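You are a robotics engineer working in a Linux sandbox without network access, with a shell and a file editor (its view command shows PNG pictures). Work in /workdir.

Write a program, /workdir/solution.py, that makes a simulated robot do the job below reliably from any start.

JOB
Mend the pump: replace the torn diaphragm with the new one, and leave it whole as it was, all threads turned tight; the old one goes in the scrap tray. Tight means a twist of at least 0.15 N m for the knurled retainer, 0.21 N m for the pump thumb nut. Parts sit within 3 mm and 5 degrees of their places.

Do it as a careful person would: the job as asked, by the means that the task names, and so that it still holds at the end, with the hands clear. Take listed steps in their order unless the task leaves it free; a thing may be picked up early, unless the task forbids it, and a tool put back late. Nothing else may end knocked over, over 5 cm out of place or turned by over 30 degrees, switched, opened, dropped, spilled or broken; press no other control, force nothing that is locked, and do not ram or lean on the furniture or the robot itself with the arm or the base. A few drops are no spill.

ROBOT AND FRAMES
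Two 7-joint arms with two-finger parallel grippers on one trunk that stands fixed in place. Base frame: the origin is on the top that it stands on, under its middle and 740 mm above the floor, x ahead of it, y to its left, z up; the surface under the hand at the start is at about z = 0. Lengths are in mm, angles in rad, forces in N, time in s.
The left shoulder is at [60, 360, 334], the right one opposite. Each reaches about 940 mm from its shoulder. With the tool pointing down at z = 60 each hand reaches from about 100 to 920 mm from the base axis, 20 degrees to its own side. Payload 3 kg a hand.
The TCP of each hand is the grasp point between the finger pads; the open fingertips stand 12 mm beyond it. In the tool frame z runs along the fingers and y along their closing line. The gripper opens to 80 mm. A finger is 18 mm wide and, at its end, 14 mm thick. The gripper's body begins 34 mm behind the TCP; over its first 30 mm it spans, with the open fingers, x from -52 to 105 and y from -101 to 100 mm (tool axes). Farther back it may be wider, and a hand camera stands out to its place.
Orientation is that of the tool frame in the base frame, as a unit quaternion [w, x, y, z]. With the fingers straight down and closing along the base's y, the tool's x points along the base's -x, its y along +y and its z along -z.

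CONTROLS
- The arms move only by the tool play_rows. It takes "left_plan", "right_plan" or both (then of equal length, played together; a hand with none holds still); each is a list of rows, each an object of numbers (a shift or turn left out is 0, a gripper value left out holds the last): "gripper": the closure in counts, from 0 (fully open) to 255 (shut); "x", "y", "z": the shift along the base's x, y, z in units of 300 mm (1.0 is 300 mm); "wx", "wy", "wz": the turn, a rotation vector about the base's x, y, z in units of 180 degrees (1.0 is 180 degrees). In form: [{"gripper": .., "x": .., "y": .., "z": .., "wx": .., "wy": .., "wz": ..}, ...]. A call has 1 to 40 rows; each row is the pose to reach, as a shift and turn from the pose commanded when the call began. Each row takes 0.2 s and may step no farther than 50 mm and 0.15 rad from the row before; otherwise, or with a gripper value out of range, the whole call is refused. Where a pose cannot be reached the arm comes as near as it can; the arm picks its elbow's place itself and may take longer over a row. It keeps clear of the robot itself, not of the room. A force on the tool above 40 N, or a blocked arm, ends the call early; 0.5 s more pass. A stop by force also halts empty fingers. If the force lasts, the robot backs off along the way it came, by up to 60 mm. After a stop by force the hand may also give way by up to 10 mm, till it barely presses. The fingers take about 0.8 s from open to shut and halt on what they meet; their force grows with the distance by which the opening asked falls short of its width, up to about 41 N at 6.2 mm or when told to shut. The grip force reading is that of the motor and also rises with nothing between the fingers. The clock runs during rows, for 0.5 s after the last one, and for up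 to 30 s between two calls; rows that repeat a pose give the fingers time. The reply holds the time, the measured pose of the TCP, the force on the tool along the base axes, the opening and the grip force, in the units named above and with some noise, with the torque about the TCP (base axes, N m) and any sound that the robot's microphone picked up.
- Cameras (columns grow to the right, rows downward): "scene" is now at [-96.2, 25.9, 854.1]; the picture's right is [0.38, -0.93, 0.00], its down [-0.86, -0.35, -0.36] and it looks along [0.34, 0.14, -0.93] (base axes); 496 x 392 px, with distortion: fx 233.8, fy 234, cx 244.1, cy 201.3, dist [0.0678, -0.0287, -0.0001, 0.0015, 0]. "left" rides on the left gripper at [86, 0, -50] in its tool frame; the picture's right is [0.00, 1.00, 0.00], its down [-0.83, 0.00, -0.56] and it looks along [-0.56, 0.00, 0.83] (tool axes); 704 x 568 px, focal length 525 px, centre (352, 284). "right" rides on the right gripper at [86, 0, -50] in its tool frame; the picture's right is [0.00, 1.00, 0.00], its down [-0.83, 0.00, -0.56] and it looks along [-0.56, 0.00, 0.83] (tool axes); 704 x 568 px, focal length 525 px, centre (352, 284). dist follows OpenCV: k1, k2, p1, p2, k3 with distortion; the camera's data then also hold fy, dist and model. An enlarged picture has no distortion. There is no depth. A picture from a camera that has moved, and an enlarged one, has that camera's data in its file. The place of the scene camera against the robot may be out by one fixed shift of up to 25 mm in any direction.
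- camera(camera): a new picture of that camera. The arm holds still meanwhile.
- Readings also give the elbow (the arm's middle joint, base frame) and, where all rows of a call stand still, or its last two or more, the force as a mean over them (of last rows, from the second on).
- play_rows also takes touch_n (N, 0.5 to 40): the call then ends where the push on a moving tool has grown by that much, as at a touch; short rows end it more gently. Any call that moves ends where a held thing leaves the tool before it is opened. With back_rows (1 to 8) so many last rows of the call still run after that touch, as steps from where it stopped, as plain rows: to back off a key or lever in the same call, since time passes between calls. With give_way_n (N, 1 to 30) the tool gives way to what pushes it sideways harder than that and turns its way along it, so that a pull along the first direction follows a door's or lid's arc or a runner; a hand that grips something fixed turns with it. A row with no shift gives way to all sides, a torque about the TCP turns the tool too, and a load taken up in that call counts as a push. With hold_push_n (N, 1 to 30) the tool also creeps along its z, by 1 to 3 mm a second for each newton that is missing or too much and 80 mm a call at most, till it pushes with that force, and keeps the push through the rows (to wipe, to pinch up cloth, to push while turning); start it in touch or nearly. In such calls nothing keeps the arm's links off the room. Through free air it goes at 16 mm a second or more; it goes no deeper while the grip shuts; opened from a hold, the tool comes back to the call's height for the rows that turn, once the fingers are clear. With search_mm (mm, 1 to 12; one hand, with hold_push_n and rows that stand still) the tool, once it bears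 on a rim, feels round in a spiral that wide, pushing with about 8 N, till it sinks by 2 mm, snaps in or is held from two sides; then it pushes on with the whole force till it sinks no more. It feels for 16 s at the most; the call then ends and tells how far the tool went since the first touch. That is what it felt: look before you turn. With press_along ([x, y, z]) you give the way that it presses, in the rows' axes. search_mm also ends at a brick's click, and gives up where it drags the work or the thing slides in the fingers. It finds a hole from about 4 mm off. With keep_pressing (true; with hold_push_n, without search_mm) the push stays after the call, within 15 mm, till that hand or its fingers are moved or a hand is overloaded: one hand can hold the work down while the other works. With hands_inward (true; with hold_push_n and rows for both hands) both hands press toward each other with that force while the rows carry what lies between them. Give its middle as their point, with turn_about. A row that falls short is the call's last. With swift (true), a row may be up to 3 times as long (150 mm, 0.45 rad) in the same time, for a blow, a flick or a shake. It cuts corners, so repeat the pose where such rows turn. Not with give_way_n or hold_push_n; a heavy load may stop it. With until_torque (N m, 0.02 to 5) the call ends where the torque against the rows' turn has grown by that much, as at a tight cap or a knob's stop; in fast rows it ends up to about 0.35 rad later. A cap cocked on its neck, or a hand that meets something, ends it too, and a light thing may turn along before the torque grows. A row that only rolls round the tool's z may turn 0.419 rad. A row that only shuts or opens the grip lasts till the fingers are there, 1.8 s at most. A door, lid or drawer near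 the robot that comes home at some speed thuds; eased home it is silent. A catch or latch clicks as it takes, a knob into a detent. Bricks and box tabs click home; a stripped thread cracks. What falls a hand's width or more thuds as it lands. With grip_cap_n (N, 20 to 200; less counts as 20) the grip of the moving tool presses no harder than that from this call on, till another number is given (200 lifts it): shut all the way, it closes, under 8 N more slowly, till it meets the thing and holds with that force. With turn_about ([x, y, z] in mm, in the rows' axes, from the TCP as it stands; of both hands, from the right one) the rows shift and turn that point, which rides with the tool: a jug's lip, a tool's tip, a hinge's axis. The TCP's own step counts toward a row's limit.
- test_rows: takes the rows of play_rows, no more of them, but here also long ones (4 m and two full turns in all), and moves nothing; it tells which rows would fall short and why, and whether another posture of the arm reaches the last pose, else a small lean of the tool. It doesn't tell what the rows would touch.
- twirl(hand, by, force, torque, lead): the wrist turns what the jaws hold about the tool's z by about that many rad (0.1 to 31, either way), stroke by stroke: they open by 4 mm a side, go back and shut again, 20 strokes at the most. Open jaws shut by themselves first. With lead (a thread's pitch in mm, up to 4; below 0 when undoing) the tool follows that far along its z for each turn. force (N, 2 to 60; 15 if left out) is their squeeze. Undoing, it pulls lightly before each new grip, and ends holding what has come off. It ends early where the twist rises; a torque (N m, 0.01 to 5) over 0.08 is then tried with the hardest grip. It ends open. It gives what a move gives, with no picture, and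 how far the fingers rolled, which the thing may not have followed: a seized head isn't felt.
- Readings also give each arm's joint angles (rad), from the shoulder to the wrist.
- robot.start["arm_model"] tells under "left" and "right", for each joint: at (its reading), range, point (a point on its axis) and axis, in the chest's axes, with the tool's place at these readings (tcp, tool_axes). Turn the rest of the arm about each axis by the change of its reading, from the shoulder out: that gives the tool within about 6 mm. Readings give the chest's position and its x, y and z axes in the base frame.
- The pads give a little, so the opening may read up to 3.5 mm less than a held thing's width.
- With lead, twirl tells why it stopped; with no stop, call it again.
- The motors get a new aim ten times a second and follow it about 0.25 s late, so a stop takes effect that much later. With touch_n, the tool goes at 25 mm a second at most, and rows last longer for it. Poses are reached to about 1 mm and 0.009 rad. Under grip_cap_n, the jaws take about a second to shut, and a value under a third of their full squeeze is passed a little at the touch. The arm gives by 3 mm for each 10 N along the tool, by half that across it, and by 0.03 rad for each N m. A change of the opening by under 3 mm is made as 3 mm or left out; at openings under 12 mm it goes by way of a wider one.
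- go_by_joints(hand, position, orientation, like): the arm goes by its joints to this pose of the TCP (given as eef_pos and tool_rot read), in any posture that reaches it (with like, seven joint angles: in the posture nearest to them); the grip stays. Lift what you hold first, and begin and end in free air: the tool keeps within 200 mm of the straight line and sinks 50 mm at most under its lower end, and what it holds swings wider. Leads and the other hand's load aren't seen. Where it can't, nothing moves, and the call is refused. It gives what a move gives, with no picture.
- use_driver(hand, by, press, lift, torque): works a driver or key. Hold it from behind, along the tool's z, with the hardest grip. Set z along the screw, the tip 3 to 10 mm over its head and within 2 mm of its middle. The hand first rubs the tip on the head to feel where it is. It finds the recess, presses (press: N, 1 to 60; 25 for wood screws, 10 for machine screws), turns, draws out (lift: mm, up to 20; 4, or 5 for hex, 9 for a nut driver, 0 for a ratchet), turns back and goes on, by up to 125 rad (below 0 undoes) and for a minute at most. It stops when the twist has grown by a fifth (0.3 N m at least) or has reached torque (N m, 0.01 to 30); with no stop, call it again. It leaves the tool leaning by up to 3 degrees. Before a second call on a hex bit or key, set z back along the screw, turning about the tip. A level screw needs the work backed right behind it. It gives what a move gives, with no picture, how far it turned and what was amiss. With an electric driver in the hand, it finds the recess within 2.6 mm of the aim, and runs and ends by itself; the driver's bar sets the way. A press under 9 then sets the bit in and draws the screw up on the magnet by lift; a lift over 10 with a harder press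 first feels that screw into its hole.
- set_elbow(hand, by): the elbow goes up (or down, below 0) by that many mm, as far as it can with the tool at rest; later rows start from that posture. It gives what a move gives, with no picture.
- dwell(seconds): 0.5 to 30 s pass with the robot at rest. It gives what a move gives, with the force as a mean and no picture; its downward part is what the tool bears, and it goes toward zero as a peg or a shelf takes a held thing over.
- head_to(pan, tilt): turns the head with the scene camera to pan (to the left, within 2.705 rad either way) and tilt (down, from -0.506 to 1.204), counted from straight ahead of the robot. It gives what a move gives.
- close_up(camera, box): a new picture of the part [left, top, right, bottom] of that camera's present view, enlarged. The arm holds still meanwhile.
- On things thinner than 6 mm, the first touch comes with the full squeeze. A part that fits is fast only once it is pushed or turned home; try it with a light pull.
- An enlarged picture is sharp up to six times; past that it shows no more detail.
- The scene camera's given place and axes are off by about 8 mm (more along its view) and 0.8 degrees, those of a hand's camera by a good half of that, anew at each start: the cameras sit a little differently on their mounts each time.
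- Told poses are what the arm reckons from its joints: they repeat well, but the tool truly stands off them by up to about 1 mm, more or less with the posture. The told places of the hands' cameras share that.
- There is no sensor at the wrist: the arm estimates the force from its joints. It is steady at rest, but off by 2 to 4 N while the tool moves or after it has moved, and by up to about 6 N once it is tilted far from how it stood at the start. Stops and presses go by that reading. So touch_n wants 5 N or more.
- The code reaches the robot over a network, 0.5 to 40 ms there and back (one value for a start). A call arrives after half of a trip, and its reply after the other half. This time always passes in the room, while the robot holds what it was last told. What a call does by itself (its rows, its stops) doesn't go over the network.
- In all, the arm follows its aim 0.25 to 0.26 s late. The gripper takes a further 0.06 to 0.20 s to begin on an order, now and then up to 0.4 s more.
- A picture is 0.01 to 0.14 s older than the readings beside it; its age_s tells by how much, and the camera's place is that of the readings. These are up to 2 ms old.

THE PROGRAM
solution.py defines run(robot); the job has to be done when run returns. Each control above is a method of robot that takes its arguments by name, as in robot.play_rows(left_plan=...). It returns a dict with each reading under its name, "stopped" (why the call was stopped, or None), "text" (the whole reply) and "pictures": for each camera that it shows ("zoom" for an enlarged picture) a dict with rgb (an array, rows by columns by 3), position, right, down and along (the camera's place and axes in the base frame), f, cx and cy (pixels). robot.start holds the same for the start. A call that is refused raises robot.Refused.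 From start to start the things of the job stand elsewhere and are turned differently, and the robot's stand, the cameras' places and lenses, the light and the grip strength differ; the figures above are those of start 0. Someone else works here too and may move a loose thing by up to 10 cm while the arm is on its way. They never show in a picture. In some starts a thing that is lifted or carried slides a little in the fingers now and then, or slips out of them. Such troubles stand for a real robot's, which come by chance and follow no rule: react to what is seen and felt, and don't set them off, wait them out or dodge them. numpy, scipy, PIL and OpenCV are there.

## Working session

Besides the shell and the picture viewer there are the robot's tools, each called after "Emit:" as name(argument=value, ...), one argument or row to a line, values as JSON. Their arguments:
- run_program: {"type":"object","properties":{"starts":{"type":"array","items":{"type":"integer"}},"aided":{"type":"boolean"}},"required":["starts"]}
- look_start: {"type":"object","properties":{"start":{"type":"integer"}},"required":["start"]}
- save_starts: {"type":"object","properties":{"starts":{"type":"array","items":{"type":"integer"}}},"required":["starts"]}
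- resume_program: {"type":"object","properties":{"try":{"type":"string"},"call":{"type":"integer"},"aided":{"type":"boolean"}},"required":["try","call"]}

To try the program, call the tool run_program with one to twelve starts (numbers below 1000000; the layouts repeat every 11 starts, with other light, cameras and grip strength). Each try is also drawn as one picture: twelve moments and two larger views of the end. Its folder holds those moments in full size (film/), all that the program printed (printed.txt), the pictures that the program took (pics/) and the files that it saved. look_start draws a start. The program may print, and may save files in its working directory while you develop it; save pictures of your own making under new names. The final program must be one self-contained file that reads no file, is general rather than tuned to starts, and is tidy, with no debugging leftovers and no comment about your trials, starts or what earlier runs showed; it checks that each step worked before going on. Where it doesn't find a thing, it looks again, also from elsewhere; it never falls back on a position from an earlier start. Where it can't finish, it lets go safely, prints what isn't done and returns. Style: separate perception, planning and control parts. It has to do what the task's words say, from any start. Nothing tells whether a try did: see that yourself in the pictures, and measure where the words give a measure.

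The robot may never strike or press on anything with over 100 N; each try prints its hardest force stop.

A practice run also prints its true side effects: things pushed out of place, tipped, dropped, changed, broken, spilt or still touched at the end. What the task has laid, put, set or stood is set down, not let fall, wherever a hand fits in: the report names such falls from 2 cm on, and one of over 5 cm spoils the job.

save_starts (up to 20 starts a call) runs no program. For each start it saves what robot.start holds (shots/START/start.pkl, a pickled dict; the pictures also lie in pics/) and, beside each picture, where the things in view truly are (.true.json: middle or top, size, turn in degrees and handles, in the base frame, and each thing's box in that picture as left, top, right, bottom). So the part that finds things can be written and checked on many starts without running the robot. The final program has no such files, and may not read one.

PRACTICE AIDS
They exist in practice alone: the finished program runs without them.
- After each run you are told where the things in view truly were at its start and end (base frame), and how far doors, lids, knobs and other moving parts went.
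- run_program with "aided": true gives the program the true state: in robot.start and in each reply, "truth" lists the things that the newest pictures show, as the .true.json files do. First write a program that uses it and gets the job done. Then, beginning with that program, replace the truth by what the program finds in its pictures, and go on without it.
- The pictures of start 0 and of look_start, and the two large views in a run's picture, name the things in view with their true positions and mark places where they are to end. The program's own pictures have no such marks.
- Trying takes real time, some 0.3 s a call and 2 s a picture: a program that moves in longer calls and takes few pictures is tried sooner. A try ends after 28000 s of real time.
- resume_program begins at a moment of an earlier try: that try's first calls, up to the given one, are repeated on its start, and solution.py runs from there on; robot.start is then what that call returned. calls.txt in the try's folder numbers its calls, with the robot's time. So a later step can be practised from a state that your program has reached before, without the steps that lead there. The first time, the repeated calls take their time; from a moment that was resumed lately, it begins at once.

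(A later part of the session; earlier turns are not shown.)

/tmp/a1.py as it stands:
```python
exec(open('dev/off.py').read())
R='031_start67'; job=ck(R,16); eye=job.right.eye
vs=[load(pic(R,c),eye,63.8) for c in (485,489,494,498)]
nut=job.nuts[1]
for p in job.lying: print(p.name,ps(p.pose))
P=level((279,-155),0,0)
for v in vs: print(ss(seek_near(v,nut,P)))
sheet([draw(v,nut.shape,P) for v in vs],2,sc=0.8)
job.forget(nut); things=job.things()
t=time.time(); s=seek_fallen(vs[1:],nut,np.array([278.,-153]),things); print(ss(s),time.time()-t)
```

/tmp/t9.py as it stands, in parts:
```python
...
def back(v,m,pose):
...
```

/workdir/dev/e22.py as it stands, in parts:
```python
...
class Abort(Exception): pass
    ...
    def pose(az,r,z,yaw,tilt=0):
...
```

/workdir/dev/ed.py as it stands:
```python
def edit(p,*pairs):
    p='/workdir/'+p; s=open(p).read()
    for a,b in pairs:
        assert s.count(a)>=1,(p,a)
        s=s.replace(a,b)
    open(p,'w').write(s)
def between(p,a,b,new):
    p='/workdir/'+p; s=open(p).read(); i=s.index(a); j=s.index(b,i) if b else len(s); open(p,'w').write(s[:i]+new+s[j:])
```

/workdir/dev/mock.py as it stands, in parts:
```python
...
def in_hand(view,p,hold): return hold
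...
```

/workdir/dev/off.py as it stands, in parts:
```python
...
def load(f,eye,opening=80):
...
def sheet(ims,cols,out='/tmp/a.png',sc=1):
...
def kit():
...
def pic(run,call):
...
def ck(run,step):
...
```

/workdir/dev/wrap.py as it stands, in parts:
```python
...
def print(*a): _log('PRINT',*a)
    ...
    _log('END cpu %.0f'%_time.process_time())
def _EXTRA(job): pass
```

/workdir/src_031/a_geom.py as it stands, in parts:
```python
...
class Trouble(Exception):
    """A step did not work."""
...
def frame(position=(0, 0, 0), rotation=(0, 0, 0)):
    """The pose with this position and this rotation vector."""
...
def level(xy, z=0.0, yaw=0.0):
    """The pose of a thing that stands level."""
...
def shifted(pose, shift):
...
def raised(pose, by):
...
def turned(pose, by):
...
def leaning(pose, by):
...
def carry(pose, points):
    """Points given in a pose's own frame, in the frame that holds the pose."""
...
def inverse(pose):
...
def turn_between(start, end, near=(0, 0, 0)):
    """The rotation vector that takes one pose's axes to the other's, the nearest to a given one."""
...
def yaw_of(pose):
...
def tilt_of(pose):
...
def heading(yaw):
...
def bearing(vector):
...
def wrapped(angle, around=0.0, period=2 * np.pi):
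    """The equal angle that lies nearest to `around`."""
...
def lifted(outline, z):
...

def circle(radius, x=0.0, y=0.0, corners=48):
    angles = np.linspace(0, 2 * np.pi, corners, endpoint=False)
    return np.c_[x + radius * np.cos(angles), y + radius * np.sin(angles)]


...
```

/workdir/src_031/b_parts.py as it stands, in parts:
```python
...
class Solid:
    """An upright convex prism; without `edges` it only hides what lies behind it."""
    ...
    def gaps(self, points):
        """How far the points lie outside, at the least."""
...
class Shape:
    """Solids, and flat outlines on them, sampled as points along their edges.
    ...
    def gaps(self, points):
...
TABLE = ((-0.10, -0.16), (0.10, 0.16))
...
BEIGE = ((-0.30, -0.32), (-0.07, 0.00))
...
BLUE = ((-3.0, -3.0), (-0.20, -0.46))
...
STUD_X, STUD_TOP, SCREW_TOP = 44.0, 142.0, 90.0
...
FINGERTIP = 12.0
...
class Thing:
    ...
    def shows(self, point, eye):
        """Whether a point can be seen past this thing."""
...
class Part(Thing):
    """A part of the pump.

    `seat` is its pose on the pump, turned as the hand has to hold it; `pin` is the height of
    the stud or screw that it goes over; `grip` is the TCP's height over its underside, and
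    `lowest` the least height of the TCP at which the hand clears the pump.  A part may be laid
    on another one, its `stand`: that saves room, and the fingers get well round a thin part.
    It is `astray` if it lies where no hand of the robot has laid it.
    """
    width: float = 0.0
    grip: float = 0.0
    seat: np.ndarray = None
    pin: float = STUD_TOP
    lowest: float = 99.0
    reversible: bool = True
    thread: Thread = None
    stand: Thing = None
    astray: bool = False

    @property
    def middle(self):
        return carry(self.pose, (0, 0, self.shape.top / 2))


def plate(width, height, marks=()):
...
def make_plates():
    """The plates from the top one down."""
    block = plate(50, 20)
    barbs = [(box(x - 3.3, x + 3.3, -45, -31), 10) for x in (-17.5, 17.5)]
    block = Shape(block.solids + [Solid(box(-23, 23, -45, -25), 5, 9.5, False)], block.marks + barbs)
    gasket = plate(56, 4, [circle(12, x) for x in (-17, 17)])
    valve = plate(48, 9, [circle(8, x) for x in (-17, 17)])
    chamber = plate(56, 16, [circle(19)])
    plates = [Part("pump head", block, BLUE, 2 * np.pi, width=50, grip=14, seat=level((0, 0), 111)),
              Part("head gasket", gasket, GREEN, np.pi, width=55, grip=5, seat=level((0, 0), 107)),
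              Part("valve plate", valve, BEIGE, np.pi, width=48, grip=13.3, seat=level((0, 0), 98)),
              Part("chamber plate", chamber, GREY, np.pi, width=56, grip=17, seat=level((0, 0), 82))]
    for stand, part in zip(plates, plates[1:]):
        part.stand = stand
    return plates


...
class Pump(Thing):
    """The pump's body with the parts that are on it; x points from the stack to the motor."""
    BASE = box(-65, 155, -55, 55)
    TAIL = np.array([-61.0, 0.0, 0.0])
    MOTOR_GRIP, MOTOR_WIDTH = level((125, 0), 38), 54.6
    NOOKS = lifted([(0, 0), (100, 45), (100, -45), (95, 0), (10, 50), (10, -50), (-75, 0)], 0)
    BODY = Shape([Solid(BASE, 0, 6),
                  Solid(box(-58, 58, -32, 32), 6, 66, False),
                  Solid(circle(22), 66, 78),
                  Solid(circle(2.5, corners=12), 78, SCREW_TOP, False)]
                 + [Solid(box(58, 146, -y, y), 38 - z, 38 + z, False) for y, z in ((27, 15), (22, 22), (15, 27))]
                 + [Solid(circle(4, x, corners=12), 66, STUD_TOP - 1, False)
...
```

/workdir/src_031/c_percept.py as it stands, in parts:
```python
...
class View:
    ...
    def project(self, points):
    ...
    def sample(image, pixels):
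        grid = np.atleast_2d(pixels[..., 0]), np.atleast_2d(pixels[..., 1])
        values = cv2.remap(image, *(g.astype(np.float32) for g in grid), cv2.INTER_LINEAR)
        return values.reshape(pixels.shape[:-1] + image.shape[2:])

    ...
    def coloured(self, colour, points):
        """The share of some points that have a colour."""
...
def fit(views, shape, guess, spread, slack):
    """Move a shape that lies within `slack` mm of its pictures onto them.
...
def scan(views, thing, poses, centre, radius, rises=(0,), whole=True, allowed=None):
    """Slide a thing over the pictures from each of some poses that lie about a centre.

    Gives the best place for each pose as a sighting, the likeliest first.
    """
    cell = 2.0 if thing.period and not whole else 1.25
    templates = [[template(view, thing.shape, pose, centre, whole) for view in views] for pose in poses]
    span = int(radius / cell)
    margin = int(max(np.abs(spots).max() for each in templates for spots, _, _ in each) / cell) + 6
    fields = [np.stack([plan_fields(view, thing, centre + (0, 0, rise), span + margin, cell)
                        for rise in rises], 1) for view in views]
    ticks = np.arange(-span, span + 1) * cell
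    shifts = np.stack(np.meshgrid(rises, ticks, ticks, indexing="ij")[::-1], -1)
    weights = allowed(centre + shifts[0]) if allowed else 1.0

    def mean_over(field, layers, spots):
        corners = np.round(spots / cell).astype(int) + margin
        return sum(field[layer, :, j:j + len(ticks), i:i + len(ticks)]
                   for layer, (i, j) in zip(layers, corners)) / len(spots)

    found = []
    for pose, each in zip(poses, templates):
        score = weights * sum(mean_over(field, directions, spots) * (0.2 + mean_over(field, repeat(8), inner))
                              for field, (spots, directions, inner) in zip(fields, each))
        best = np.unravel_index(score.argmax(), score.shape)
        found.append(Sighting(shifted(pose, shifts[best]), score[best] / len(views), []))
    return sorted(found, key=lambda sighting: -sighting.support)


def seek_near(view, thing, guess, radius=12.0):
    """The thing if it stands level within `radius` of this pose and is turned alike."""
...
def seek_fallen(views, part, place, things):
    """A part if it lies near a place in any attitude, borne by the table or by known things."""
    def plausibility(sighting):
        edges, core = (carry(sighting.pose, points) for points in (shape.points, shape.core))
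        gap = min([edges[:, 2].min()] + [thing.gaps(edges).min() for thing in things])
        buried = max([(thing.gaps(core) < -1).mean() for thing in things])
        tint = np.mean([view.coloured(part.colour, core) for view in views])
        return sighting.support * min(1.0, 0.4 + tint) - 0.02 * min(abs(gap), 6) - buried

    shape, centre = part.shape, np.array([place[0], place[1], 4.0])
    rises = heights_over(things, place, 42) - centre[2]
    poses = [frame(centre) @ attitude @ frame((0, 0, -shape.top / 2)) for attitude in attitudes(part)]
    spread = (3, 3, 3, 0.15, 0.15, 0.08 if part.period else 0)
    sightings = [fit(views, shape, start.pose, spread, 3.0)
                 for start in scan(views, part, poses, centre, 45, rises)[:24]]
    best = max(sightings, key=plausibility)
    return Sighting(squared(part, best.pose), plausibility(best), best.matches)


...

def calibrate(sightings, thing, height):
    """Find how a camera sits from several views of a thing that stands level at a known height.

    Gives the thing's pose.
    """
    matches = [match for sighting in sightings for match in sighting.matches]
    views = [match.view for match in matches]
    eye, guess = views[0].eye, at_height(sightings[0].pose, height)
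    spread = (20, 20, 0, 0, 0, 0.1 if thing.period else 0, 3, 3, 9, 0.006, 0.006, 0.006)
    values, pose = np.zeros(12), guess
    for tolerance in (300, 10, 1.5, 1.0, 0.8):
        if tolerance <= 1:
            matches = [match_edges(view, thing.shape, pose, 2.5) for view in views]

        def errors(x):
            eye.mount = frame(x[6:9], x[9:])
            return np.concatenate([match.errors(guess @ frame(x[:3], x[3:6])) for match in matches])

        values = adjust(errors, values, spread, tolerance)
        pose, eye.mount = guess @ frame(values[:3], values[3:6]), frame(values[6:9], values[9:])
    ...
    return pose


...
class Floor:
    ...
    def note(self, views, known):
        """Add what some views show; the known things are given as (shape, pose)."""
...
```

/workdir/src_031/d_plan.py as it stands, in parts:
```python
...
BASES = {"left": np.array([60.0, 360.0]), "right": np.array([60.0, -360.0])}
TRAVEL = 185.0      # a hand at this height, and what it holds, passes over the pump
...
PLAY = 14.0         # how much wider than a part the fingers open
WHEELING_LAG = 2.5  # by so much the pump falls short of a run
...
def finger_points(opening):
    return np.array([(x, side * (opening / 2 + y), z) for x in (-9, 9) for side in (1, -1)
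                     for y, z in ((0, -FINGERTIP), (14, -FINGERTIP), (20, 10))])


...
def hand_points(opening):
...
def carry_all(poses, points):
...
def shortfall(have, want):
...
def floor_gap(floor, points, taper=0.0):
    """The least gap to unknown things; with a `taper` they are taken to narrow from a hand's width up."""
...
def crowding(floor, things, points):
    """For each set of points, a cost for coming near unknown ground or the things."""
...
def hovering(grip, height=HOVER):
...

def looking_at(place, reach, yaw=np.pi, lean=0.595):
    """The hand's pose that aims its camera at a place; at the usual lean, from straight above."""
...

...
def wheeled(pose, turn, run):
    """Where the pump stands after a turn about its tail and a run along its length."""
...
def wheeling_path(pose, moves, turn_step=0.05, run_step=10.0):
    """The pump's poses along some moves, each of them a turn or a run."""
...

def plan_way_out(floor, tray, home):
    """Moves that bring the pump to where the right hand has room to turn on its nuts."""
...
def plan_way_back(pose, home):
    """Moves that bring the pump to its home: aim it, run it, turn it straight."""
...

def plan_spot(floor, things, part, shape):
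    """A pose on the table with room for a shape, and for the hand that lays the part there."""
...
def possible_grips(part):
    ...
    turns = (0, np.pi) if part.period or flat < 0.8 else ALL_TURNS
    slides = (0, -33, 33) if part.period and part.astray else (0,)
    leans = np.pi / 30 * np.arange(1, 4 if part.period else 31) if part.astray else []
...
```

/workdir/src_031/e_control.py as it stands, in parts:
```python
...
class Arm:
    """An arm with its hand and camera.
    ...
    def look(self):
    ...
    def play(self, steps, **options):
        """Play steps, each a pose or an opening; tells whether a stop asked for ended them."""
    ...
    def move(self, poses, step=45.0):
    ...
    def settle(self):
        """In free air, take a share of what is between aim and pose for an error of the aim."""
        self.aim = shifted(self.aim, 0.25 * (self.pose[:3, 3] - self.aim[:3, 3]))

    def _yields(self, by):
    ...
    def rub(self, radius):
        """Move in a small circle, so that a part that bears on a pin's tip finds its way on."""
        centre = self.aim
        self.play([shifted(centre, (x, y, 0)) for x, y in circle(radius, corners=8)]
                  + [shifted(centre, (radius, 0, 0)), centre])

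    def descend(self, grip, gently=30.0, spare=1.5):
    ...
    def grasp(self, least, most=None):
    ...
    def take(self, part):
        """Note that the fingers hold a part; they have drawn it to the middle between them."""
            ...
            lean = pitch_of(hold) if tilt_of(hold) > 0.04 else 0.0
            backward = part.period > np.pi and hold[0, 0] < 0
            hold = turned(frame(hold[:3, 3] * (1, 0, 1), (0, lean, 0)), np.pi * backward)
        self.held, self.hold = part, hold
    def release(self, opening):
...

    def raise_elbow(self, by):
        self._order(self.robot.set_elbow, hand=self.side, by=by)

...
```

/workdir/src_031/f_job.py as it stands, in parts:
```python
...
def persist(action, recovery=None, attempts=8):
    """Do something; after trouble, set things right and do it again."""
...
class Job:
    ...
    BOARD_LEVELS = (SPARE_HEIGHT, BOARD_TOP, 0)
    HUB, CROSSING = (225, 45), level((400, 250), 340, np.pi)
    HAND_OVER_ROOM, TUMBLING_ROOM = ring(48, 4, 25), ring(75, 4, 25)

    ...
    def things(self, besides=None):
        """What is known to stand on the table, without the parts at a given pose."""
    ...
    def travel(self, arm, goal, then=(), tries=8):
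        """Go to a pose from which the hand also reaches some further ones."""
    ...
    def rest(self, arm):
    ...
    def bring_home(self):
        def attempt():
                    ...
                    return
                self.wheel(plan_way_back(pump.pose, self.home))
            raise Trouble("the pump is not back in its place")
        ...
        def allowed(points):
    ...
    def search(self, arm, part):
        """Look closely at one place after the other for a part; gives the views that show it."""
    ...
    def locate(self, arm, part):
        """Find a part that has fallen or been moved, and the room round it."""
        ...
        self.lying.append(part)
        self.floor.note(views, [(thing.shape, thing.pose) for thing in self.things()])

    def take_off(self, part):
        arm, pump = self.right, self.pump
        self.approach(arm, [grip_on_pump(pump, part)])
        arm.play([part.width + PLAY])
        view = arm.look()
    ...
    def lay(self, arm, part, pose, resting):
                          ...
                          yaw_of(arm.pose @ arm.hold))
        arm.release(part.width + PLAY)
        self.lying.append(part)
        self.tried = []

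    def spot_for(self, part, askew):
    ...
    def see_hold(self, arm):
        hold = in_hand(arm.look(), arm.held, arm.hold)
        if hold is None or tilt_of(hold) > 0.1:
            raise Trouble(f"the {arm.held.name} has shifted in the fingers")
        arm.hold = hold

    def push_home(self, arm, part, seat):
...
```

View /workdir/runs/031_start70/film.png

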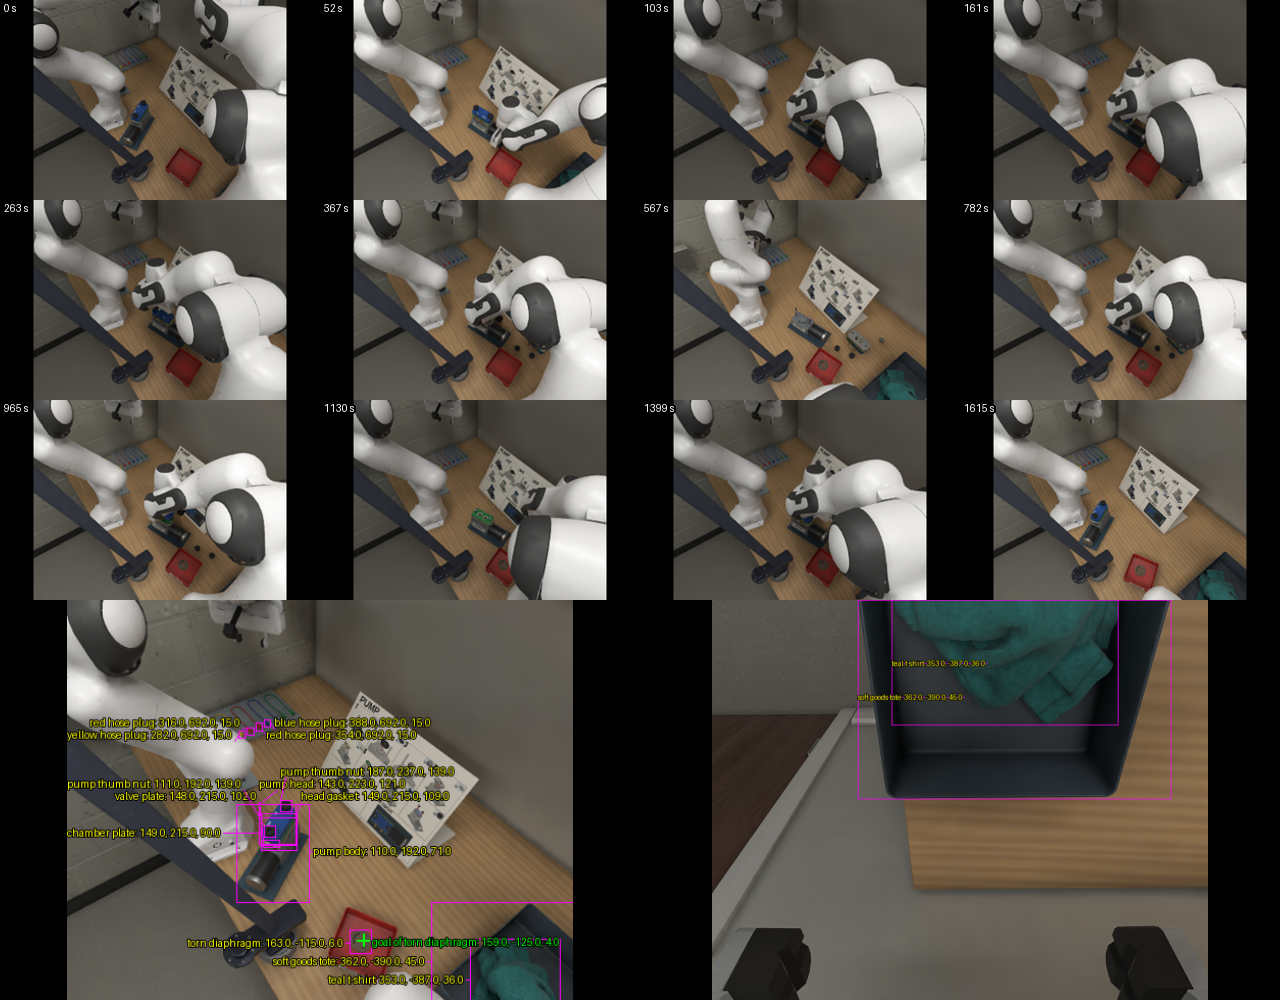

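```bash
cd /workdir; cat > /tmp/w1.py <<'E'
exec(open('dev/off.py').read())
outline = Shape([Solid(Pump.BASE, 0, 6)]).points
for s in range(64,75):
    R='031_start%d'%s; job=ck(R,1); j2=ck(R,20) if s!=67 else job
    t=time.time(); mv=plan_way_out(job.floor,job.tray,job.home); t=time.time()-t
    path=wheeling_path(job.home,mv,0.02,4); back=wheeling_path(j2.pump.pose,plan_way_back(j2.pump.pose,job.home),0.02,4)
    g=lambda p:job.tray.gaps(carry_all(p,outline)).min()
    f=lambda p:floor_gap(job.floor,carry_all(p,outline)).min()
    nuts=carry(path[-1],[(44,0,0),(-44,0,0)])
    print(s,s%11,np.round(mv,2).tolist(),'tray gap out %.0f end %.0f back %.0f floor %.0f'%(g(path),g(path[-1:]),g(back),f(path)),'left %.0f mast %.0f'%(np.linalg.norm(nuts[:,:2]-BASES['left'],axis=1).min(),np.linalg.norm(nuts,axis=1).min()),'yaw %.0f'%np.degrees(yaw_of(path[-1])),np.round(plan_way_back(j2.pump.pose,job.home),2).tolist(),'%.1fs'%t)
E
python3 /tmp/w1.py
```

```text
64 9 [[0.45, 0.0], [0.0, 12.0]] tray gap out 33 end 33 back 28 floor 108 left 252 mast 251 yaw -94 [[0.0, 0.0], [0.0, -20.96], [-0.4, 0.0]] 0.2s
65 10 [[0.1, 0.0], [0.0, 204.0]] tray gap out 37 end 37 back 31 floor 47 left 249 mast 236 yaw -89 [[0.01, 0.0], [0.0, -212.62], [-0.09, 0.0]] 0.2s
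66 0 [[0.85, 0.0], [0.0, 48.0]] tray gap out 1 end 1 back 3 floor 44 left 247 mast 273 yaw -82 [[0.09, 0.0], [0.0, -46.36], [-0.91, 0.0]] 0.5s
67 1 [[0.4, 0.0], [0.0, 108.0]] tray gap out 21 end 21 back 8 floor 66 left 252 mast 241 yaw -54 [[0.03, 0.0], [0.0, -116.94], [-0.37, 0.0]] 0.2s
68 2 [[0.15, 0.0], [0.0, 162.0]] tray gap out 36 end 36 back 26 floor 68 left 355 mast 238 yaw -52 [[-0.06, 0.0], [0.0, -157.92], [-0.11, 0.0]] 0.2s
69 3 [[-0.25, 0.0], [0.0, 72.0]] tray gap out 30 end 30 back 6 floor 58 left 256 mast 242 yaw -62 [[-0.11, 0.0], [0.0, -76.91], [0.39, 0.0]] 0.2s
70 4 [[1.35, 0.0], [0.0, 60.0]] tray gap out 7 end 7 back -2 floor 53 left 252 mast 268 yaw -72 [[-0.23, 0.0], [0.0, -64.18], [-1.17, 0.0]] 0.4s
71 5 [[0.55, 0.0], [0.0, 84.0]] tray gap out -2 end -2 back -2 floor 59 left 239 mast 258 yaw -75 [[-0.06, 0.0], [0.0, -86.17], [-0.48, 0.0]] 0.5s
72 6 [[-0.15, 0.0], [0.0, 96.0]] tray gap out 22 end 22 back 2 floor 60 left 257 mast 242 yaw -60 [[-0.09, 0.0], [0.0, -92.95], [0.24, 0.0]] 0.2s
73 7 [[0.5, 0.0], [0.0, 96.0]] tray gap out 13 end 13 back 14 floor 77 left 255 mast 242 yaw -70 [[0.08, 0.0], [0.0, -107.1], [-0.56, 0.0]] 0.2s
74 8 [] tray gap out 39 end 39 back 17 floor 120 left 254 mast 248 yaw -83 [[0.0, 5.0], [0.0, 5.0], [0.0, 5.0], [0.0, 5.0], [-0.24, 0.0], [0.0, -24.65], [0.24, 0.0]] 0.2s
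```

```bash
cd /workdir; cat > /tmp/b1.py <<'E'
exec(open('dev/off.py').read())
import re
def holds(R,name):
    L=open('runs/%s/log.txt'%R).read().split('\n'); i=next(k for k,l in enumerate(L) if l.endswith(' fit '+name) )
    for l in L[i:]:
        if 'camera' in l: c=int(re.search(r'#(\d+)',l)[1])
        m=re.search(r' hold \[(\S+) (\S+) (\S+)\] y(\S+)',l)
        if m: return c,level((float(m[1]),float(m[2])),float(m[3]),np.radians(float(m[4])))
if __name__=='__main__':
    nuts,plates,*_=kit(); ims=[]
    for s in (64,66,70,74):
        R='031_start%d'%s; eye=ck(R,1).right.eye
        for p in (plates[0],plates[2],plates[3]):
            c,h=holds(R,p.name); v=load(pic(R,c),eye,p.width)
            x,y=np.meshgrid(np.arange(-60,60,.25),np.arange(30,-30,-.25)); px=v.project(carry(v.hand@h,np.dstack([x,y,np.full_like(x,p.shape.top)])))
            im=v.sample(v.rgb,px)[:,:,::-1].astype(np.uint8).copy(); im[~v.shows(px)]//=2
            for k in range(0,480,40): im[:6,k]=255
            for k in range(0,240,40): im[k,:6]=255
            ims.append(im)
    sheet(ims,3)
E
python3 /tmp/b1.py
```

```text
(no output)
```

View /tmp/a.png

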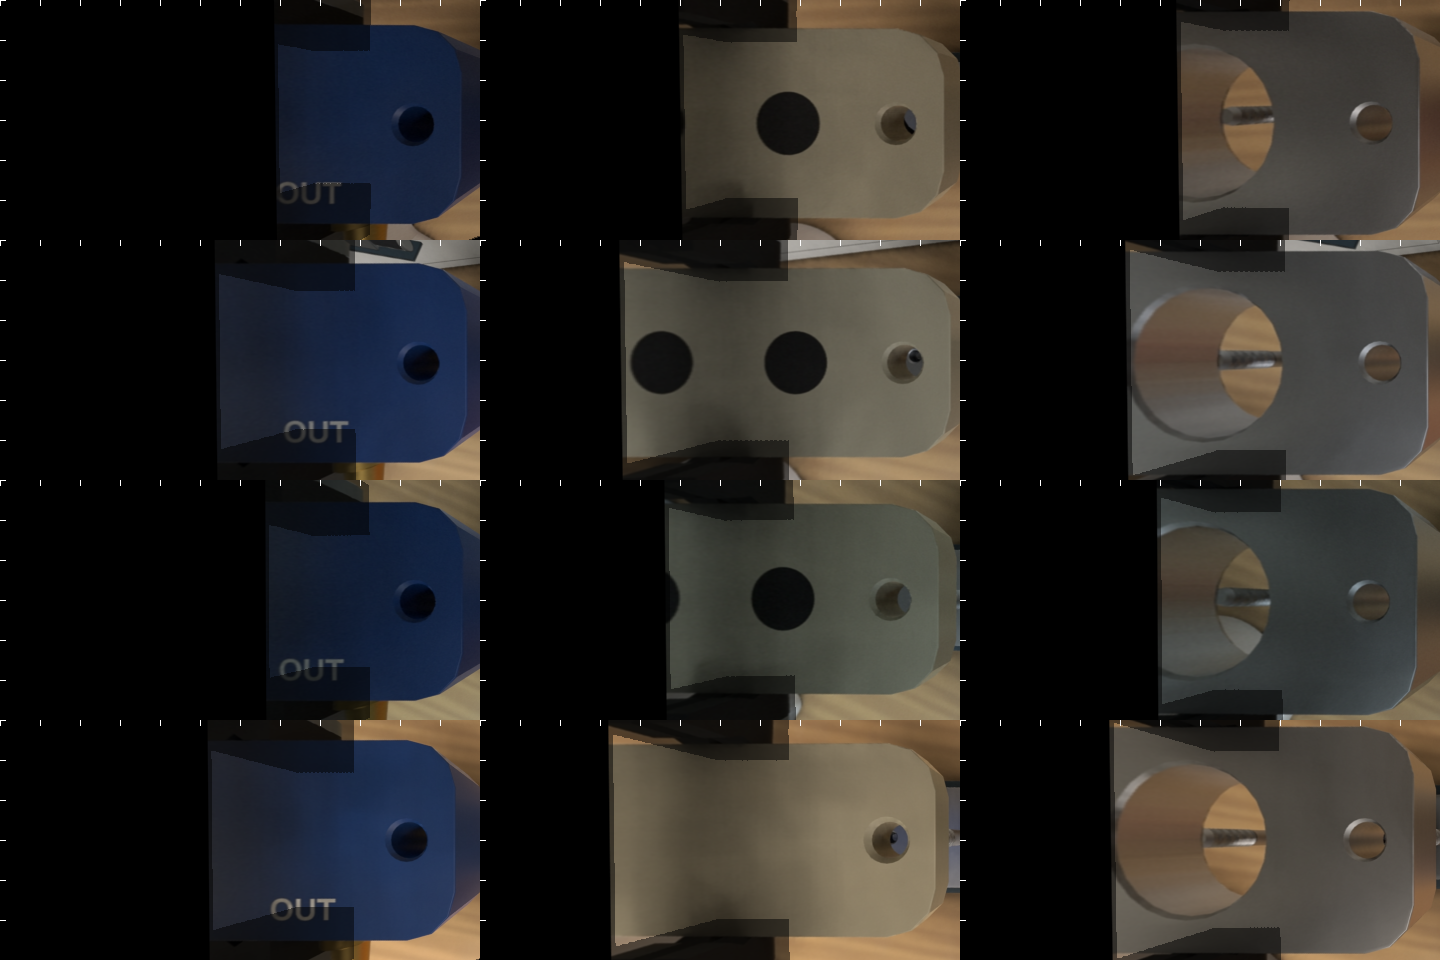

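```bash
cd /workdir
python3 - <<'E'
exec(open('dev/ed.py').read())
edit('src/b_parts.py',
("""    It is `astray` if it lies where no hand of the robot has laid it.
""","""    It is `astray` if it lies where no hand of the robot has laid it.  A plate's `badge` is a
    patch, beside the fingers, of a mark that only its upper face bears.
"""),
("""    astray: bool = False
""","""    astray: bool = False
    badge: np.ndarray = None
"""),
("""    plates = [Part("pump head", block, BLUE, 2 * np.pi, width=50, grip=14, seat=level((0, 0), 111)),
""","""    plates = [Part("pump head", block, BLUE, 2 * np.pi, width=50, grip=14, seat=level((0, 0), 111),
                   badge=patch(14, 27, -20, -16, 20)),
"""),
("""              Part("valve plate", valve, BEIGE, np.pi, width=48, grip=13.3, seat=level((0, 0), 98)),
""","""              Part("valve plate", valve, BEIGE, np.pi, width=48, grip=13.3, seat=level((0, 0), 98),
                   badge=patch(18, 32, -3, 3, 9)),
"""))
edit('src/a_geom.py',
("""def circle(radius""","""def patch(x0, x1, y0, y1, z):
    \"\"\"Rows of points that fill a level rectangle.\"\"\"
    return np.array([[(x, y, z) for x in np.arange(x0, x1, 0.5)] for y in np.linspace(y0, y1, 5)])


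def circle(radius"""))
edit('src/c_percept.py',
("""    weights = allowed(centre + shifts[0]) if allowed else 1.0
""","""    weights = allowed(centre + shifts) if allowed else 1.0
"""),
("""    shape, centre = part.shape, np.array([place[0], place[1], 4.0])
""","""    def vacant(middles):
        return np.all([thing.gaps(middles) > 0.3 * shape.top for thing in things if isinstance(thing, Part)], 0)

    shape, centre = part.shape, np.array([place[0], place[1], 4.0])
"""),
("""    sightings = [fit(views, shape, start.pose, spread, 3.0)
                 for start in scan(views, part, poses, centre, 45, rises)[:24]]
""","""    sightings = [fit(views, shape, start.pose, spread, 3.0) for radius, count in ((45, 24), (8, 8))
                 for start in scan(views, part, poses, centre, radius, rises, allowed=vacant)[:count]]
"""),
("""def calibrate(""","""def is_upside_down(view, plate, pose):
    \"\"\"Whether a plate lacks the mark of its upper face.\"\"\"
    if plate.badge is None:
        return False
    red = np.log(view.sample(view.rgb, view.project(carry(pose, plate.badge)))[..., 0] + 8)
    return np.median(np.abs(red[:, 3:] - red[:, :-3]).max(1)) < 0.2


def is_gone(view, part):
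    \"\"\"Whether the bare table shows where a part should be.\"\"\"
    core = carry(part.pose, part.shape.core)
    return (view.shows(view.project(core)).all() and view.coloured(TABLE, core) > 0.7
            and not seek_near(view, part, part.pose))


def calibrate("""))
edit('src/e_control.py',
("""        self.aim = shifted(self.aim, 0.25 * (self.pose[:3, 3] - self.aim[:3, 3]))
""","""        error = inverse(self.aim) @ self.pose
        self.aim = self.aim @ frame(0.25 * error[:3, 3], turn_between(np.eye(4), error) * (0.25, 0.25, 0.6))
"""),
("""        \"\"\"Move in a small circle, so that a part that bears on a pin's tip finds its way on.\"\"\"
        centre = self.aim
        self.play([shifted(centre, (x, y, 0)) for x, y in circle(radius, corners=8)]
                  + [shifted(centre, (radius, 0, 0)), centre])
""","""        \"\"\"Circle and twist a little, so that a part that bears on a pin's tip finds its way on.\"\"\"
        centre = self.aim
        self.play([shifted(centre, (x, y, 0)) for x, y in circle(radius, corners=8)[np.r_[0:8, 0]]]
                  + [turned(centre, turn) for turn in (0.015, 0.015, -0.015, -0.015, 0)])
"""),
("""            backward = part.period > np.pi and hold[0, 0] < 0
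""","""            backward = part.period > 0 and hold[0, 0] < 0
"""),
("""    def raise_elbow(self, by):
""","""    def roll_by(self, angle):
        self.play([turned(self.aim, share * angle) for share in np.r_[np.linspace(0, 1, 16), 1]])

    def raise_elbow(self, by):
"""))
edit('src/d_plan.py',
("""    return np.array([(x, side * (opening / 2 + y), z) for x in (-9, 9) for side in (1, -1)
                     for y, z in ((0, -FINGERTIP), (14, -FINGERTIP), (20, 10))])
""","""    return np.array([(x, side * (opening / 2 + y), z) for x in (-9, 9) for side in (1, -1)
                     for y, z in ((0, -FINGERTIP), (7, -FINGERTIP), (14, -FINGERTIP), (20, 10))])
"""),
("slides = (0, -33, 33) if","slides = (0, -16, 16, -33, 33) if"))
E
python3 - <<'E'
exec(open('/tmp/b1.py').read().split("if __name__")[0])
nuts,plates,*_=kit()
import glob
for R in sorted(glob.glob('runs/031_start*')+glob.glob('runs/029_start*')):
    R=R[5:]; out=[]
    for p in (plates[0],plates[2]):
        try: c,h=holds(R,p.name)
        except StopIteration: continue
        v=load(pic(R,c),ck(R,1).right.eye,p.width)
        for dy in (0,20):
            red=np.log(v.sample(v.rgb,v.project(carry(v.hand@h,p.badge+(0,dy*(1 if p is plates[0] else .7),0))))[...,0]+8); out.append('%.2f'%np.median(np.abs(red[:,3:]-red[:,:-3]).max(1)))
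    print(R,out)
E
python3 /tmp/a1.py | tail -1
```

```text
029_start52 ['1.39', '0.04', '1.33', '0.04']
029_start53 ['1.35', '0.07', '1.33', '0.03']
029_start54 ['1.40', '0.09', '1.40', '0.04']
029_start55 ['1.31', '0.06', '1.43', '0.04']
029_start56 ['1.24', '0.11', '1.41', '0.05']
029_start57 ['1.01', '0.14', '1.42', '0.08']
029_start58 []
029_start59 ['1.44', '0.15', '1.46', '0.05']
029_start60 []
029_start61 []
029_start62 ['1.10', '0.13', '1.37', '0.06']
031_start64 ['1.39', '0.08', '1.34', '0.04']
031_start65 ['1.34', '0.09', '1.36', '0.04']
031_start66 ['1.30', '0.06', '1.43', '0.03']
031_start67 ['0.99', '0.09', '1.39', '0.03']
031_start68 ['1.04', '0.09', '1.43', '0.05']
031_start69 ['1.35', '0.07', '1.36', '0.04']
031_start70 ['1.28', '0.08', '1.43', '0.05']
031_start71 ['1.37', '0.09', '1.38', '0.05']
031_start72 ['0.94', '0.05', '1.37', '0.06']
031_start73 ['1.34', '0.15', '1.39', '0.06']
031_start74 ['1.41', '0.05', '0.04', '0.03']
031_start75 ['1.32', '0.10', '1.34', '0.04']
[ 278.48 -154.05   -0.01] yaw -72.75 rp [0. 0.] sup 0.84 n 238 2.9240708351135254
```

```bash
cd /workdir; python3 - <<'E'
exec(open('dev/ed.py').read())
edit('src/c_percept.py',
(""".max(1)) < 0.2
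""",""".max(1)) < 0.45
"""),
("""        grid = np.atleast_2d(pixels[..., 0]), np.atleast_2d(pixels[..., 1])
        values = cv2.remap(image, *(g.astype(np.float32) for g in grid), cv2.INTER_LINEAR)
""","""        grid = pixels.reshape(-1, *np.atleast_2d(pixels).shape[-2:]).astype(np.float32)
        values = cv2.remap(image, grid, None, cv2.INTER_LINEAR)
"""))
between('src/d_plan.py','def plan_way_out(','def plan_spot(','''def cost_of_wheeling(floor, tray, pose, moves):
    """A cost for how near the pump and the hand on it come to other things on their way."""
    path = wheeling_path(pose, moves, 0.1, 25.0)
    corners, hands = (carry_all(path, points) for points in
                      (Pump.SOLE, carry(Pump.MOTOR_GRIP, hand_points(80))))
    return np.max(crowding(floor, [tray], corners) + crowding(floor, [tray], hands)
                  + 2 * shortfall(tray.gaps(corners).min(1), 20))


def plan_way_out(floor, tray, home):
    """Moves that bring the pump to where the right hand has room to turn on its nuts."""
    ways = [[(first, 0), (0, run), (last, 0)] for first in 0.05 * np.arange(-30, 31)
            for run in range(0, 300, 6) for last in (0, 0.15, 0.3, -0.15) if run or not last]
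    ends = np.array([wheeled(wheeled(home, first, run), last, 0) for (first, _), (_, run), (last, _) in ways])
    nuts = carry_all(ends, np.array([(STUD_X, 0, 0), (-STUD_X, 0, 0)]))
    effort = np.abs(ways).sum(1) @ (10, 0.1)
    costs = (shortfall(np.linalg.norm(nuts[..., :2] - BASES["left"], axis=2).min(1), 252)
             + shortfall(np.linalg.norm(nuts, axis=2).min(1), 238)
             + 1e4 * shortfall(0.5, [abs(wrapped(yaw_of(end) + 1.35)) for end in ends])
             + effort + 30 * np.count_nonzero(ways, axis=(1, 2)))
    swing, least, best = lifted(circle(108, corners=24), TRAVEL), np.inf, []
    for index in np.argsort(costs):
        if costs[index] >= least:
            break
        cost = (costs[index] + 0.1 * crowding(floor, [], (nuts[index, :, None] + swing).reshape(-1, 3))
                + cost_of_wheeling(floor, tray, home, ways[index]))
        if cost < least:
            least, best = cost, ways[index]
    return [move for move in best if any(move)]


def plan_way_back(floor, tray, pose, home):
    """Moves that bring the pump to its home: make room if need be, aim it, run it, turn it straight."""
    def way_after(first):
        start = wheeled(pose, 0, first)
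        way = carry(inverse(start), carry(home, Pump.TAIL))[:2] - Pump.TAIL[:2]
        aim = wrapped(bearing(way), period=np.pi) if abs(way[1]) > 1.0 else 0.0
        run = way @ heading(aim)
        return [(0, first), (aim, 0), (0, run + np.clip(run, -WHEELING_LAG, WHEELING_LAG)),
                (wrapped(yaw_of(home) - yaw_of(pose) - aim), 0)]

    def cost(moves):
        return cost_of_wheeling(floor, tray, pose, moves) + 2000 * moves[1][0] ** 2 + 2 * abs(moves[0][1])

    return min(map(way_after, range(-80, 45, 5)), key=cost)


''')
edit('src/b_parts.py',("""    TAIL = np.array""","""    SOLE = Shape([Solid(BASE, 0, 6)]).points[:160:2]
    TAIL = np.array"""))
edit('src/f_job.py',("plan_way_back(pump.pose, self.home)","plan_way_back(self.floor, self.tray, pump.pose, self.home)"))
E
sed -i 's/plan_way_back(j2.pump.pose/plan_way_back(job.floor,job.tray,j2.pump.pose/g' /tmp/w1.py; python3 /tmp/w1.py; grep -n "def between" -A8 dev/ed.py
```

```text
64 9 [[0.75, 0.0]] tray gap out 45 end 53 back 28 floor 69 left 248 mast 286 yaw -77 [[0.0, 0.0], [0.0, 0.0], [0.0, -20.96], [-0.4, 0.0]] 0.5s
65 10 [[0.1, 0.0], [0.0, 204.0]] tray gap out 37 end 37 back 31 floor 47 left 249 mast 236 yaw -89 [[0.0, 0.0], [0.01, 0.0], [0.0, -212.62], [-0.09, 0.0]] 1.4s
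66 0 [[0.9, 0.0], [0.0, 42.0]] tray gap out 11 end 11 back 3 floor 43 left 244 mast 282 yaw -80 [[0.0, 0.0], [0.09, 0.0], [0.0, -46.36], [-0.91, 0.0]] 8.6s
67 1 [[0.4, 0.0], [0.0, 108.0]] tray gap out 21 end 21 back 8 floor 66 left 252 mast 241 yaw -54 [[0.0, 0.0], [0.03, 0.0], [0.0, -116.94], [-0.37, 0.0]] 0.5s
68 2 [[0.15, 0.0], [0.0, 162.0]] tray gap out 36 end 36 back 26 floor 68 left 355 mast 238 yaw -52 [[0.0, 0.0], [-0.06, 0.0], [0.0, -157.92], [-0.11, 0.0]] 0.5s
69 3 [[-0.25, 0.0], [0.0, 72.0]] tray gap out 30 end 30 back 17 floor 58 left 256 mast 242 yaw -62 [[0.0, -15.0], [-0.14, 0.0], [0.0, -62.03], [0.42, 0.0]] 0.6s
70 4 [[1.4, 0.0], [0.0, 54.0]] tray gap out 20 end 20 back 5 floor 45 left 248 mast 276 yaw -69 [[0.0, -15.0], [-0.3, 0.0], [0.0, -49.68], [-1.1, 0.0]] 4.9s
71 5 [[0.6, 0.0], [0.0, 132.0]] tray gap out 5 end 5 back -2 floor 46 left 285 mast 269 yaw -72 [[0.0, 0.0], [-0.06, 0.0], [0.0, -86.17], [-0.48, 0.0]] 7.1s
72 6 [[-0.15, 0.0], [0.0, 96.0]] tray gap out 22 end 22 back 15 floor 60 left 257 mast 242 yaw -60 [[0.0, -30.0], [-0.14, 0.0], [0.0, -63.15], [0.29, 0.0]] 0.5s
73 7 [[0.6, 0.0], [0.0, 90.0]] tray gap out 37 end 37 back 14 floor 76 left 252 mast 261 yaw -64 [[0.0, 0.0], [0.08, 0.0], [0.0, -107.1], [-0.56, 0.0]] 0.5s
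74 8 [] tray gap out 39 end 39 back 35 floor 120 left 254 mast 248 yaw -83 [[0.0, -40.0], [0.13, 0.0], [0.0, 41.33], [-0.13, 0.0]] 0.5s
7:def between(p,a,b,new):
8-    p='/workdir/'+p; s=open(p).read(); i=s.index(a); j=s.index(b,i) if b else len(s); open(p,'w').write(s[:i]+new+s[j:])
```

```bash
cd /workdir; python3 - <<'E'
exec(open('dev/ed.py').read())
between('src/d_plan.py','def plan_way_out(','def plan_way_back(','''def plan_way_out(floor, tray, home):
    """Moves that bring the pump to where the right hand has room to turn on its nuts."""
    swing = lifted(circle(108, corners=24), TRAVEL)

    def cost_of_place(turn, run):
        pose = wheeled(home, turn, run)
        nuts = carry(pose, [(STUD_X, 0, 0), (-STUD_X, 0, 0)])
        return (shortfall(np.linalg.norm(nuts[:, :2] - BASES["left"], axis=1).min(), 252)
                + shortfall(np.linalg.norm(nuts, axis=1).min(), 238)
                + 1e4 * shortfall(0.5, abs(wrapped(yaw_of(pose) + 1.35)))
                + 0.1 * crowding(floor, [], (nuts[:, None] + swing).reshape(-1, 3))
                + 10 * abs(turn) + 0.1 * run + 30 * bool(turn or run))

    places = sorted((cost_of_place(turn, run), turn, run)
                    for turn in 0.05 * np.arange(-30, 31) for run in range(0, 300, 6))
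    least, moves = np.inf, []
    for cost, turn, run in places:
        if cost >= least:
            break
        cost += cost_of_wheeling(floor, tray, home, [(turn, 0), (0, run)])
        if cost < least:
            least, moves = cost, [move for move in ((turn, 0), (0, run)) if any(move)]
    return moves


''')
edit('src/d_plan.py',("+ 2 * shortfall(tray.gaps(corners).min(1), 20))","+ shortfall(tray.gaps(corners).min(1), 18))"))
E
python3 /tmp/w1.py | cut -c1-100
```

```text
64 9 [[0.45, 0.0], [0.0, 12.0]] tray gap out 33 end 33 back 28 floor 108 left 252 mast 251 yaw -94 [
65 10 [[0.1, 0.0], [0.0, 204.0]] tray gap out 37 end 37 back 31 floor 47 left 249 mast 236 yaw -89 [
66 0 [[0.9, 0.0], [0.0, 48.0]] tray gap out 7 end 7 back 3 floor 43 left 249 mast 280 yaw -80 [[0.0,
67 1 [[0.4, 0.0], [0.0, 108.0]] tray gap out 21 end 21 back 8 floor 66 left 252 mast 241 yaw -54 [[0
68 2 [[0.15, 0.0], [0.0, 162.0]] tray gap out 36 end 36 back 26 floor 68 left 355 mast 238 yaw -52 [
69 3 [[-0.25, 0.0], [0.0, 72.0]] tray gap out 30 end 30 back 14 floor 58 left 256 mast 242 yaw -62 [
70 4 [[1.35, 0.0], [0.0, 60.0]] tray gap out 7 end 7 back 2 floor 53 left 252 mast 268 yaw -72 [[0.0
71 5 [[0.6, 0.0], [0.0, 132.0]] tray gap out 5 end 5 back -2 floor 46 left 285 mast 269 yaw -72 [[0.
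72 6 [[-0.15, 0.0], [0.0, 96.0]] tray gap out 22 end 22 back 15 floor 60 left 257 mast 242 yaw -60 [
73 7 [[0.6, 0.0], [0.0, 90.0]] tray gap out 37 end 37 back 14 floor 76 left 252 mast 261 yaw -64 [[0
74 8 [] tray gap out 39 end 39 back 35 floor 120 left 254 mast 248 yaw -83 [[0.0, -40.0], [0.13, 0.0
```

```bash
cd /workdir; python3 - <<'E'
exec(open('dev/ed.py').read())
edit('src/d_plan.py',("+ shortfall(tray.gaps(corners).min(1), 18))","+ 2 * shortfall(tray.gaps(corners).min(1), 20))"),
("""def looking_at(""","""def grip_by_end(plate, pose):
    \"\"\"The pose of a hand that lies level and holds a plate, at this pose, by its hind end.\"\"\"
    return pose @ leaning(level((-37, 0), plate.shape.top / 2, np.pi), np.pi / 2)


def looking_at("""))
edit('src/f_job.py',
("""    HUB, CROSSING = (225, 45), level((400, 250), 340, np.pi)
""","""    HUB, CROSSING, MEETING = (225, 45), level((400, 250), 340, np.pi), level((480, -80), 420, -0.81)
"""),
("""        self.floor.note(views, [(thing.shape, thing.pose) for thing in self.things()])
""","""        self.floor.note(views, [(thing.shape, thing.pose) for thing in self.things()])
        for other in [each for each in self.lying if each not in (part, self.torn)]:
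            if any(is_gone(view, other) for view in views):
                with suppress(Lost):
                    self.locate(arm, other)
"""),
("""        arm.release(part.width + PLAY)
        self.lying.append(part)
        arm.move([raised(pose, 50), lookout])
""","""        arm.release(part.width + 8)
        self.lying.append(part)
        arm.move([raised(pose, 50), lookout])
"""),
("""        hold = in_hand(arm.look(), arm.held, arm.hold)
        if hold is None or tilt_of(hold) > 0.1:
            raise Trouble(f"the {arm.held.name} has shifted in the fingers")
        arm.hold = hold
""","""        view, plate = arm.look(), arm.held
        hold = in_hand(view, plate, arm.hold)
        if hold is None or tilt_of(hold) > 0.1:
            raise Trouble(f"the {plate.name} has shifted in the fingers")
        arm.hold = hold
        if is_upside_down(view, plate, view.hand @ hold):
            self.turn_over(plate)
            raise Trouble(f"the {plate.name} had to be turned over")

    def turn_over(self, plate):
        \"\"\"Have the left hand take a plate from the right one, roll it over and give it back.\"\"\"
        def pass_on(giver, taker, grip):
            taker.move([hovering(grip, 40)])
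            taker.settle()
            taker.move([grip], 8.0)
            taker.grasp(plate.width)
            plate.pose = pose
            taker.take(plate)
            giver.release(plate.width + PLAY)
            giver.move([hovering(giver.aim, 150)])

        left, right = self.left, self.right
        self.travel(right, self.MEETING)
        grip, pose = right.pose, right.pose @ right.hold
        end = grip_by_end(plate, pose)
        try:
            left.play([plate.width + PLAY])
            self.travel(left, hovering(end, 150))
            pass_on(right, left, end)
            left.roll_by(-np.pi)
            pose = turned(pose, np.pi * (plate.period > np.pi))
            pass_on(left, right, grip)
            left.roll_by(np.pi)
        finally:
            persist(partial(self.rest, left))
"""))
open('/workdir/dev/x_turn.py','w').write('''
def _EXTRA(job):
    job.floor.map[:]=100
    job.rest(job.left)
    p=job.covers[2]; r=job.right
    Arm.expect_width=lambda s,a,b=None:None; Arm._check_hold=lambda s:None
    r.play([50.0]); r.held=p; r.hold=level((0,0),-14)
    for k,M in enumerate((Job.MEETING,level((430,-30),400,-0.81))):
        job.MEETING=M
        try: job.turn_over(p); print('turned',k)
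        except (Trouble,Lost) as e: print('FAILED',k,e); r.held=p; r.hold=level((0,0),-14)
''')
E
python3 dev/build.py dev && python3 dev/mock.py 5 | tail -1; python3 dev/build.py dev until=0 extra=dev/x_turn.py
```

```text
99420 bytes
fit the chamber plate                         t 699 calls 269 cpu 0.1 [246. 116. 179.]
99877 bytes
Traceback (most recent call last):
  File "/workdir/dev/mock.py", line 50, in <module>
    t=time.time(); step(); print('%-45s t %.0f calls %d cpu %.1f'%(name,R.t,R.n,time.time()-t),np.round(job.right.aim[:3,3]))
                   ~~~~^^
  File "<string>", line 1725, in transfer
  File "<string>", line 1519, in persist
  File "<string>", line 1723, in attempt
  File "<string>", line 1972, in fit
  File "<string>", line 1993, in see_hold
  File "<string>", line 2016, in turn_over
  File "<string>", line 1349, in roll_by
  File "<string>", line 1248, in play
  File "<string>", line 1216, in _order
  File "/workdir/dev/mock.py", line 24, in play_rows
    assert a<=0.15 or (a<0.419 and np.hypot(*w[:2])<0.01 and dd<1),(w,dd)
           ^^^^^^^^^^^^^^^^^^^^^^^^^^^^^^^^^^^^^^^^^^^^^^^^^^^^^^^
AssertionError: (array([ 1.44408214e-01, -1.51694351e-01, -2.27171221e-17]), 0.0)
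```

Emit:
run_program(
  starts=[64],
)

```text
start 64: the program ran to its end; ended at 36 s after 39 calls; force stops 0; side effects: none; picture: runs/032_start64/film.png
truly, at the start (base frame, mm): pump body middle [187.0, 120.0, 71.0], turned -120.0 degrees; new diaphragm middle [221.0, 490.0, 22.0], turned -97.0 degrees; chamber plate middle [210.0, 159.0, 90.0], turned -120.0 degrees; valve plate middle [210.0, 159.0, 102.0], turned -120.0 degrees; head gasket middle [210.0, 159.0, 109.0], turned -120.0 degrees; pump head middle [201.0, 164.0, 121.0], turned -120.0 degrees; pump thumb nut middle [232.0, 197.0, 139.0], turned -120.0 degrees; pump thumb nut middle [188.0, 120.0, 139.0], turned -120.0 degrees; pump scrap top [151.0, -109.0, 4.0], turned -106.0 degrees; pump leaflet middle [498.0, 192.0, 133.0], turned -87.0 degrees
truly, at the end (base frame, mm): pump body middle [187.0, 120.0, 71.0], turned -120.0 degrees; new diaphragm middle [221.0, 490.0, 22.0], turned -97.0 degrees; chamber plate middle [210.0, 159.0, 90.0], turned -120.0 degrees; valve plate middle [210.0, 159.0, 102.0], turned -120.0 degrees; head gasket middle [210.0, 159.0, 109.0], turned -120.0 degrees; pump head middle [201.0, 164.0, 121.0], turned -120.0 degrees; pump thumb nut middle [232.0, 197.0, 139.0], turned -120.0 degrees; pump thumb nut middle [188.0, 120.0, 139.0], turned -120.0 degrees; pump scrap top [151.0, -109.0, 4.0], turned -106.0 degrees; red hose plug middle [316.0, 692.0, 15.0], turned 0.0 degrees; red hose plug middle [354.0, 692.0, 15.0], turned -180.0 degrees; yellow hose plug middle [282.0, 692.0, 15.0], turned -178.0 degrees; blue hose plug middle [388.0, 692.0, 15.0], turned -177.0 degrees; yellow hose plug middle [244.0, 692.0, 15.0],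 turned -179.0 degrees; blue hose plug middle [426.0, 692.0, 15.0], turned -179.0 degrees; pump leaflet middle [498.0, 192.0, 133.0], turned -87.0 degrees
```

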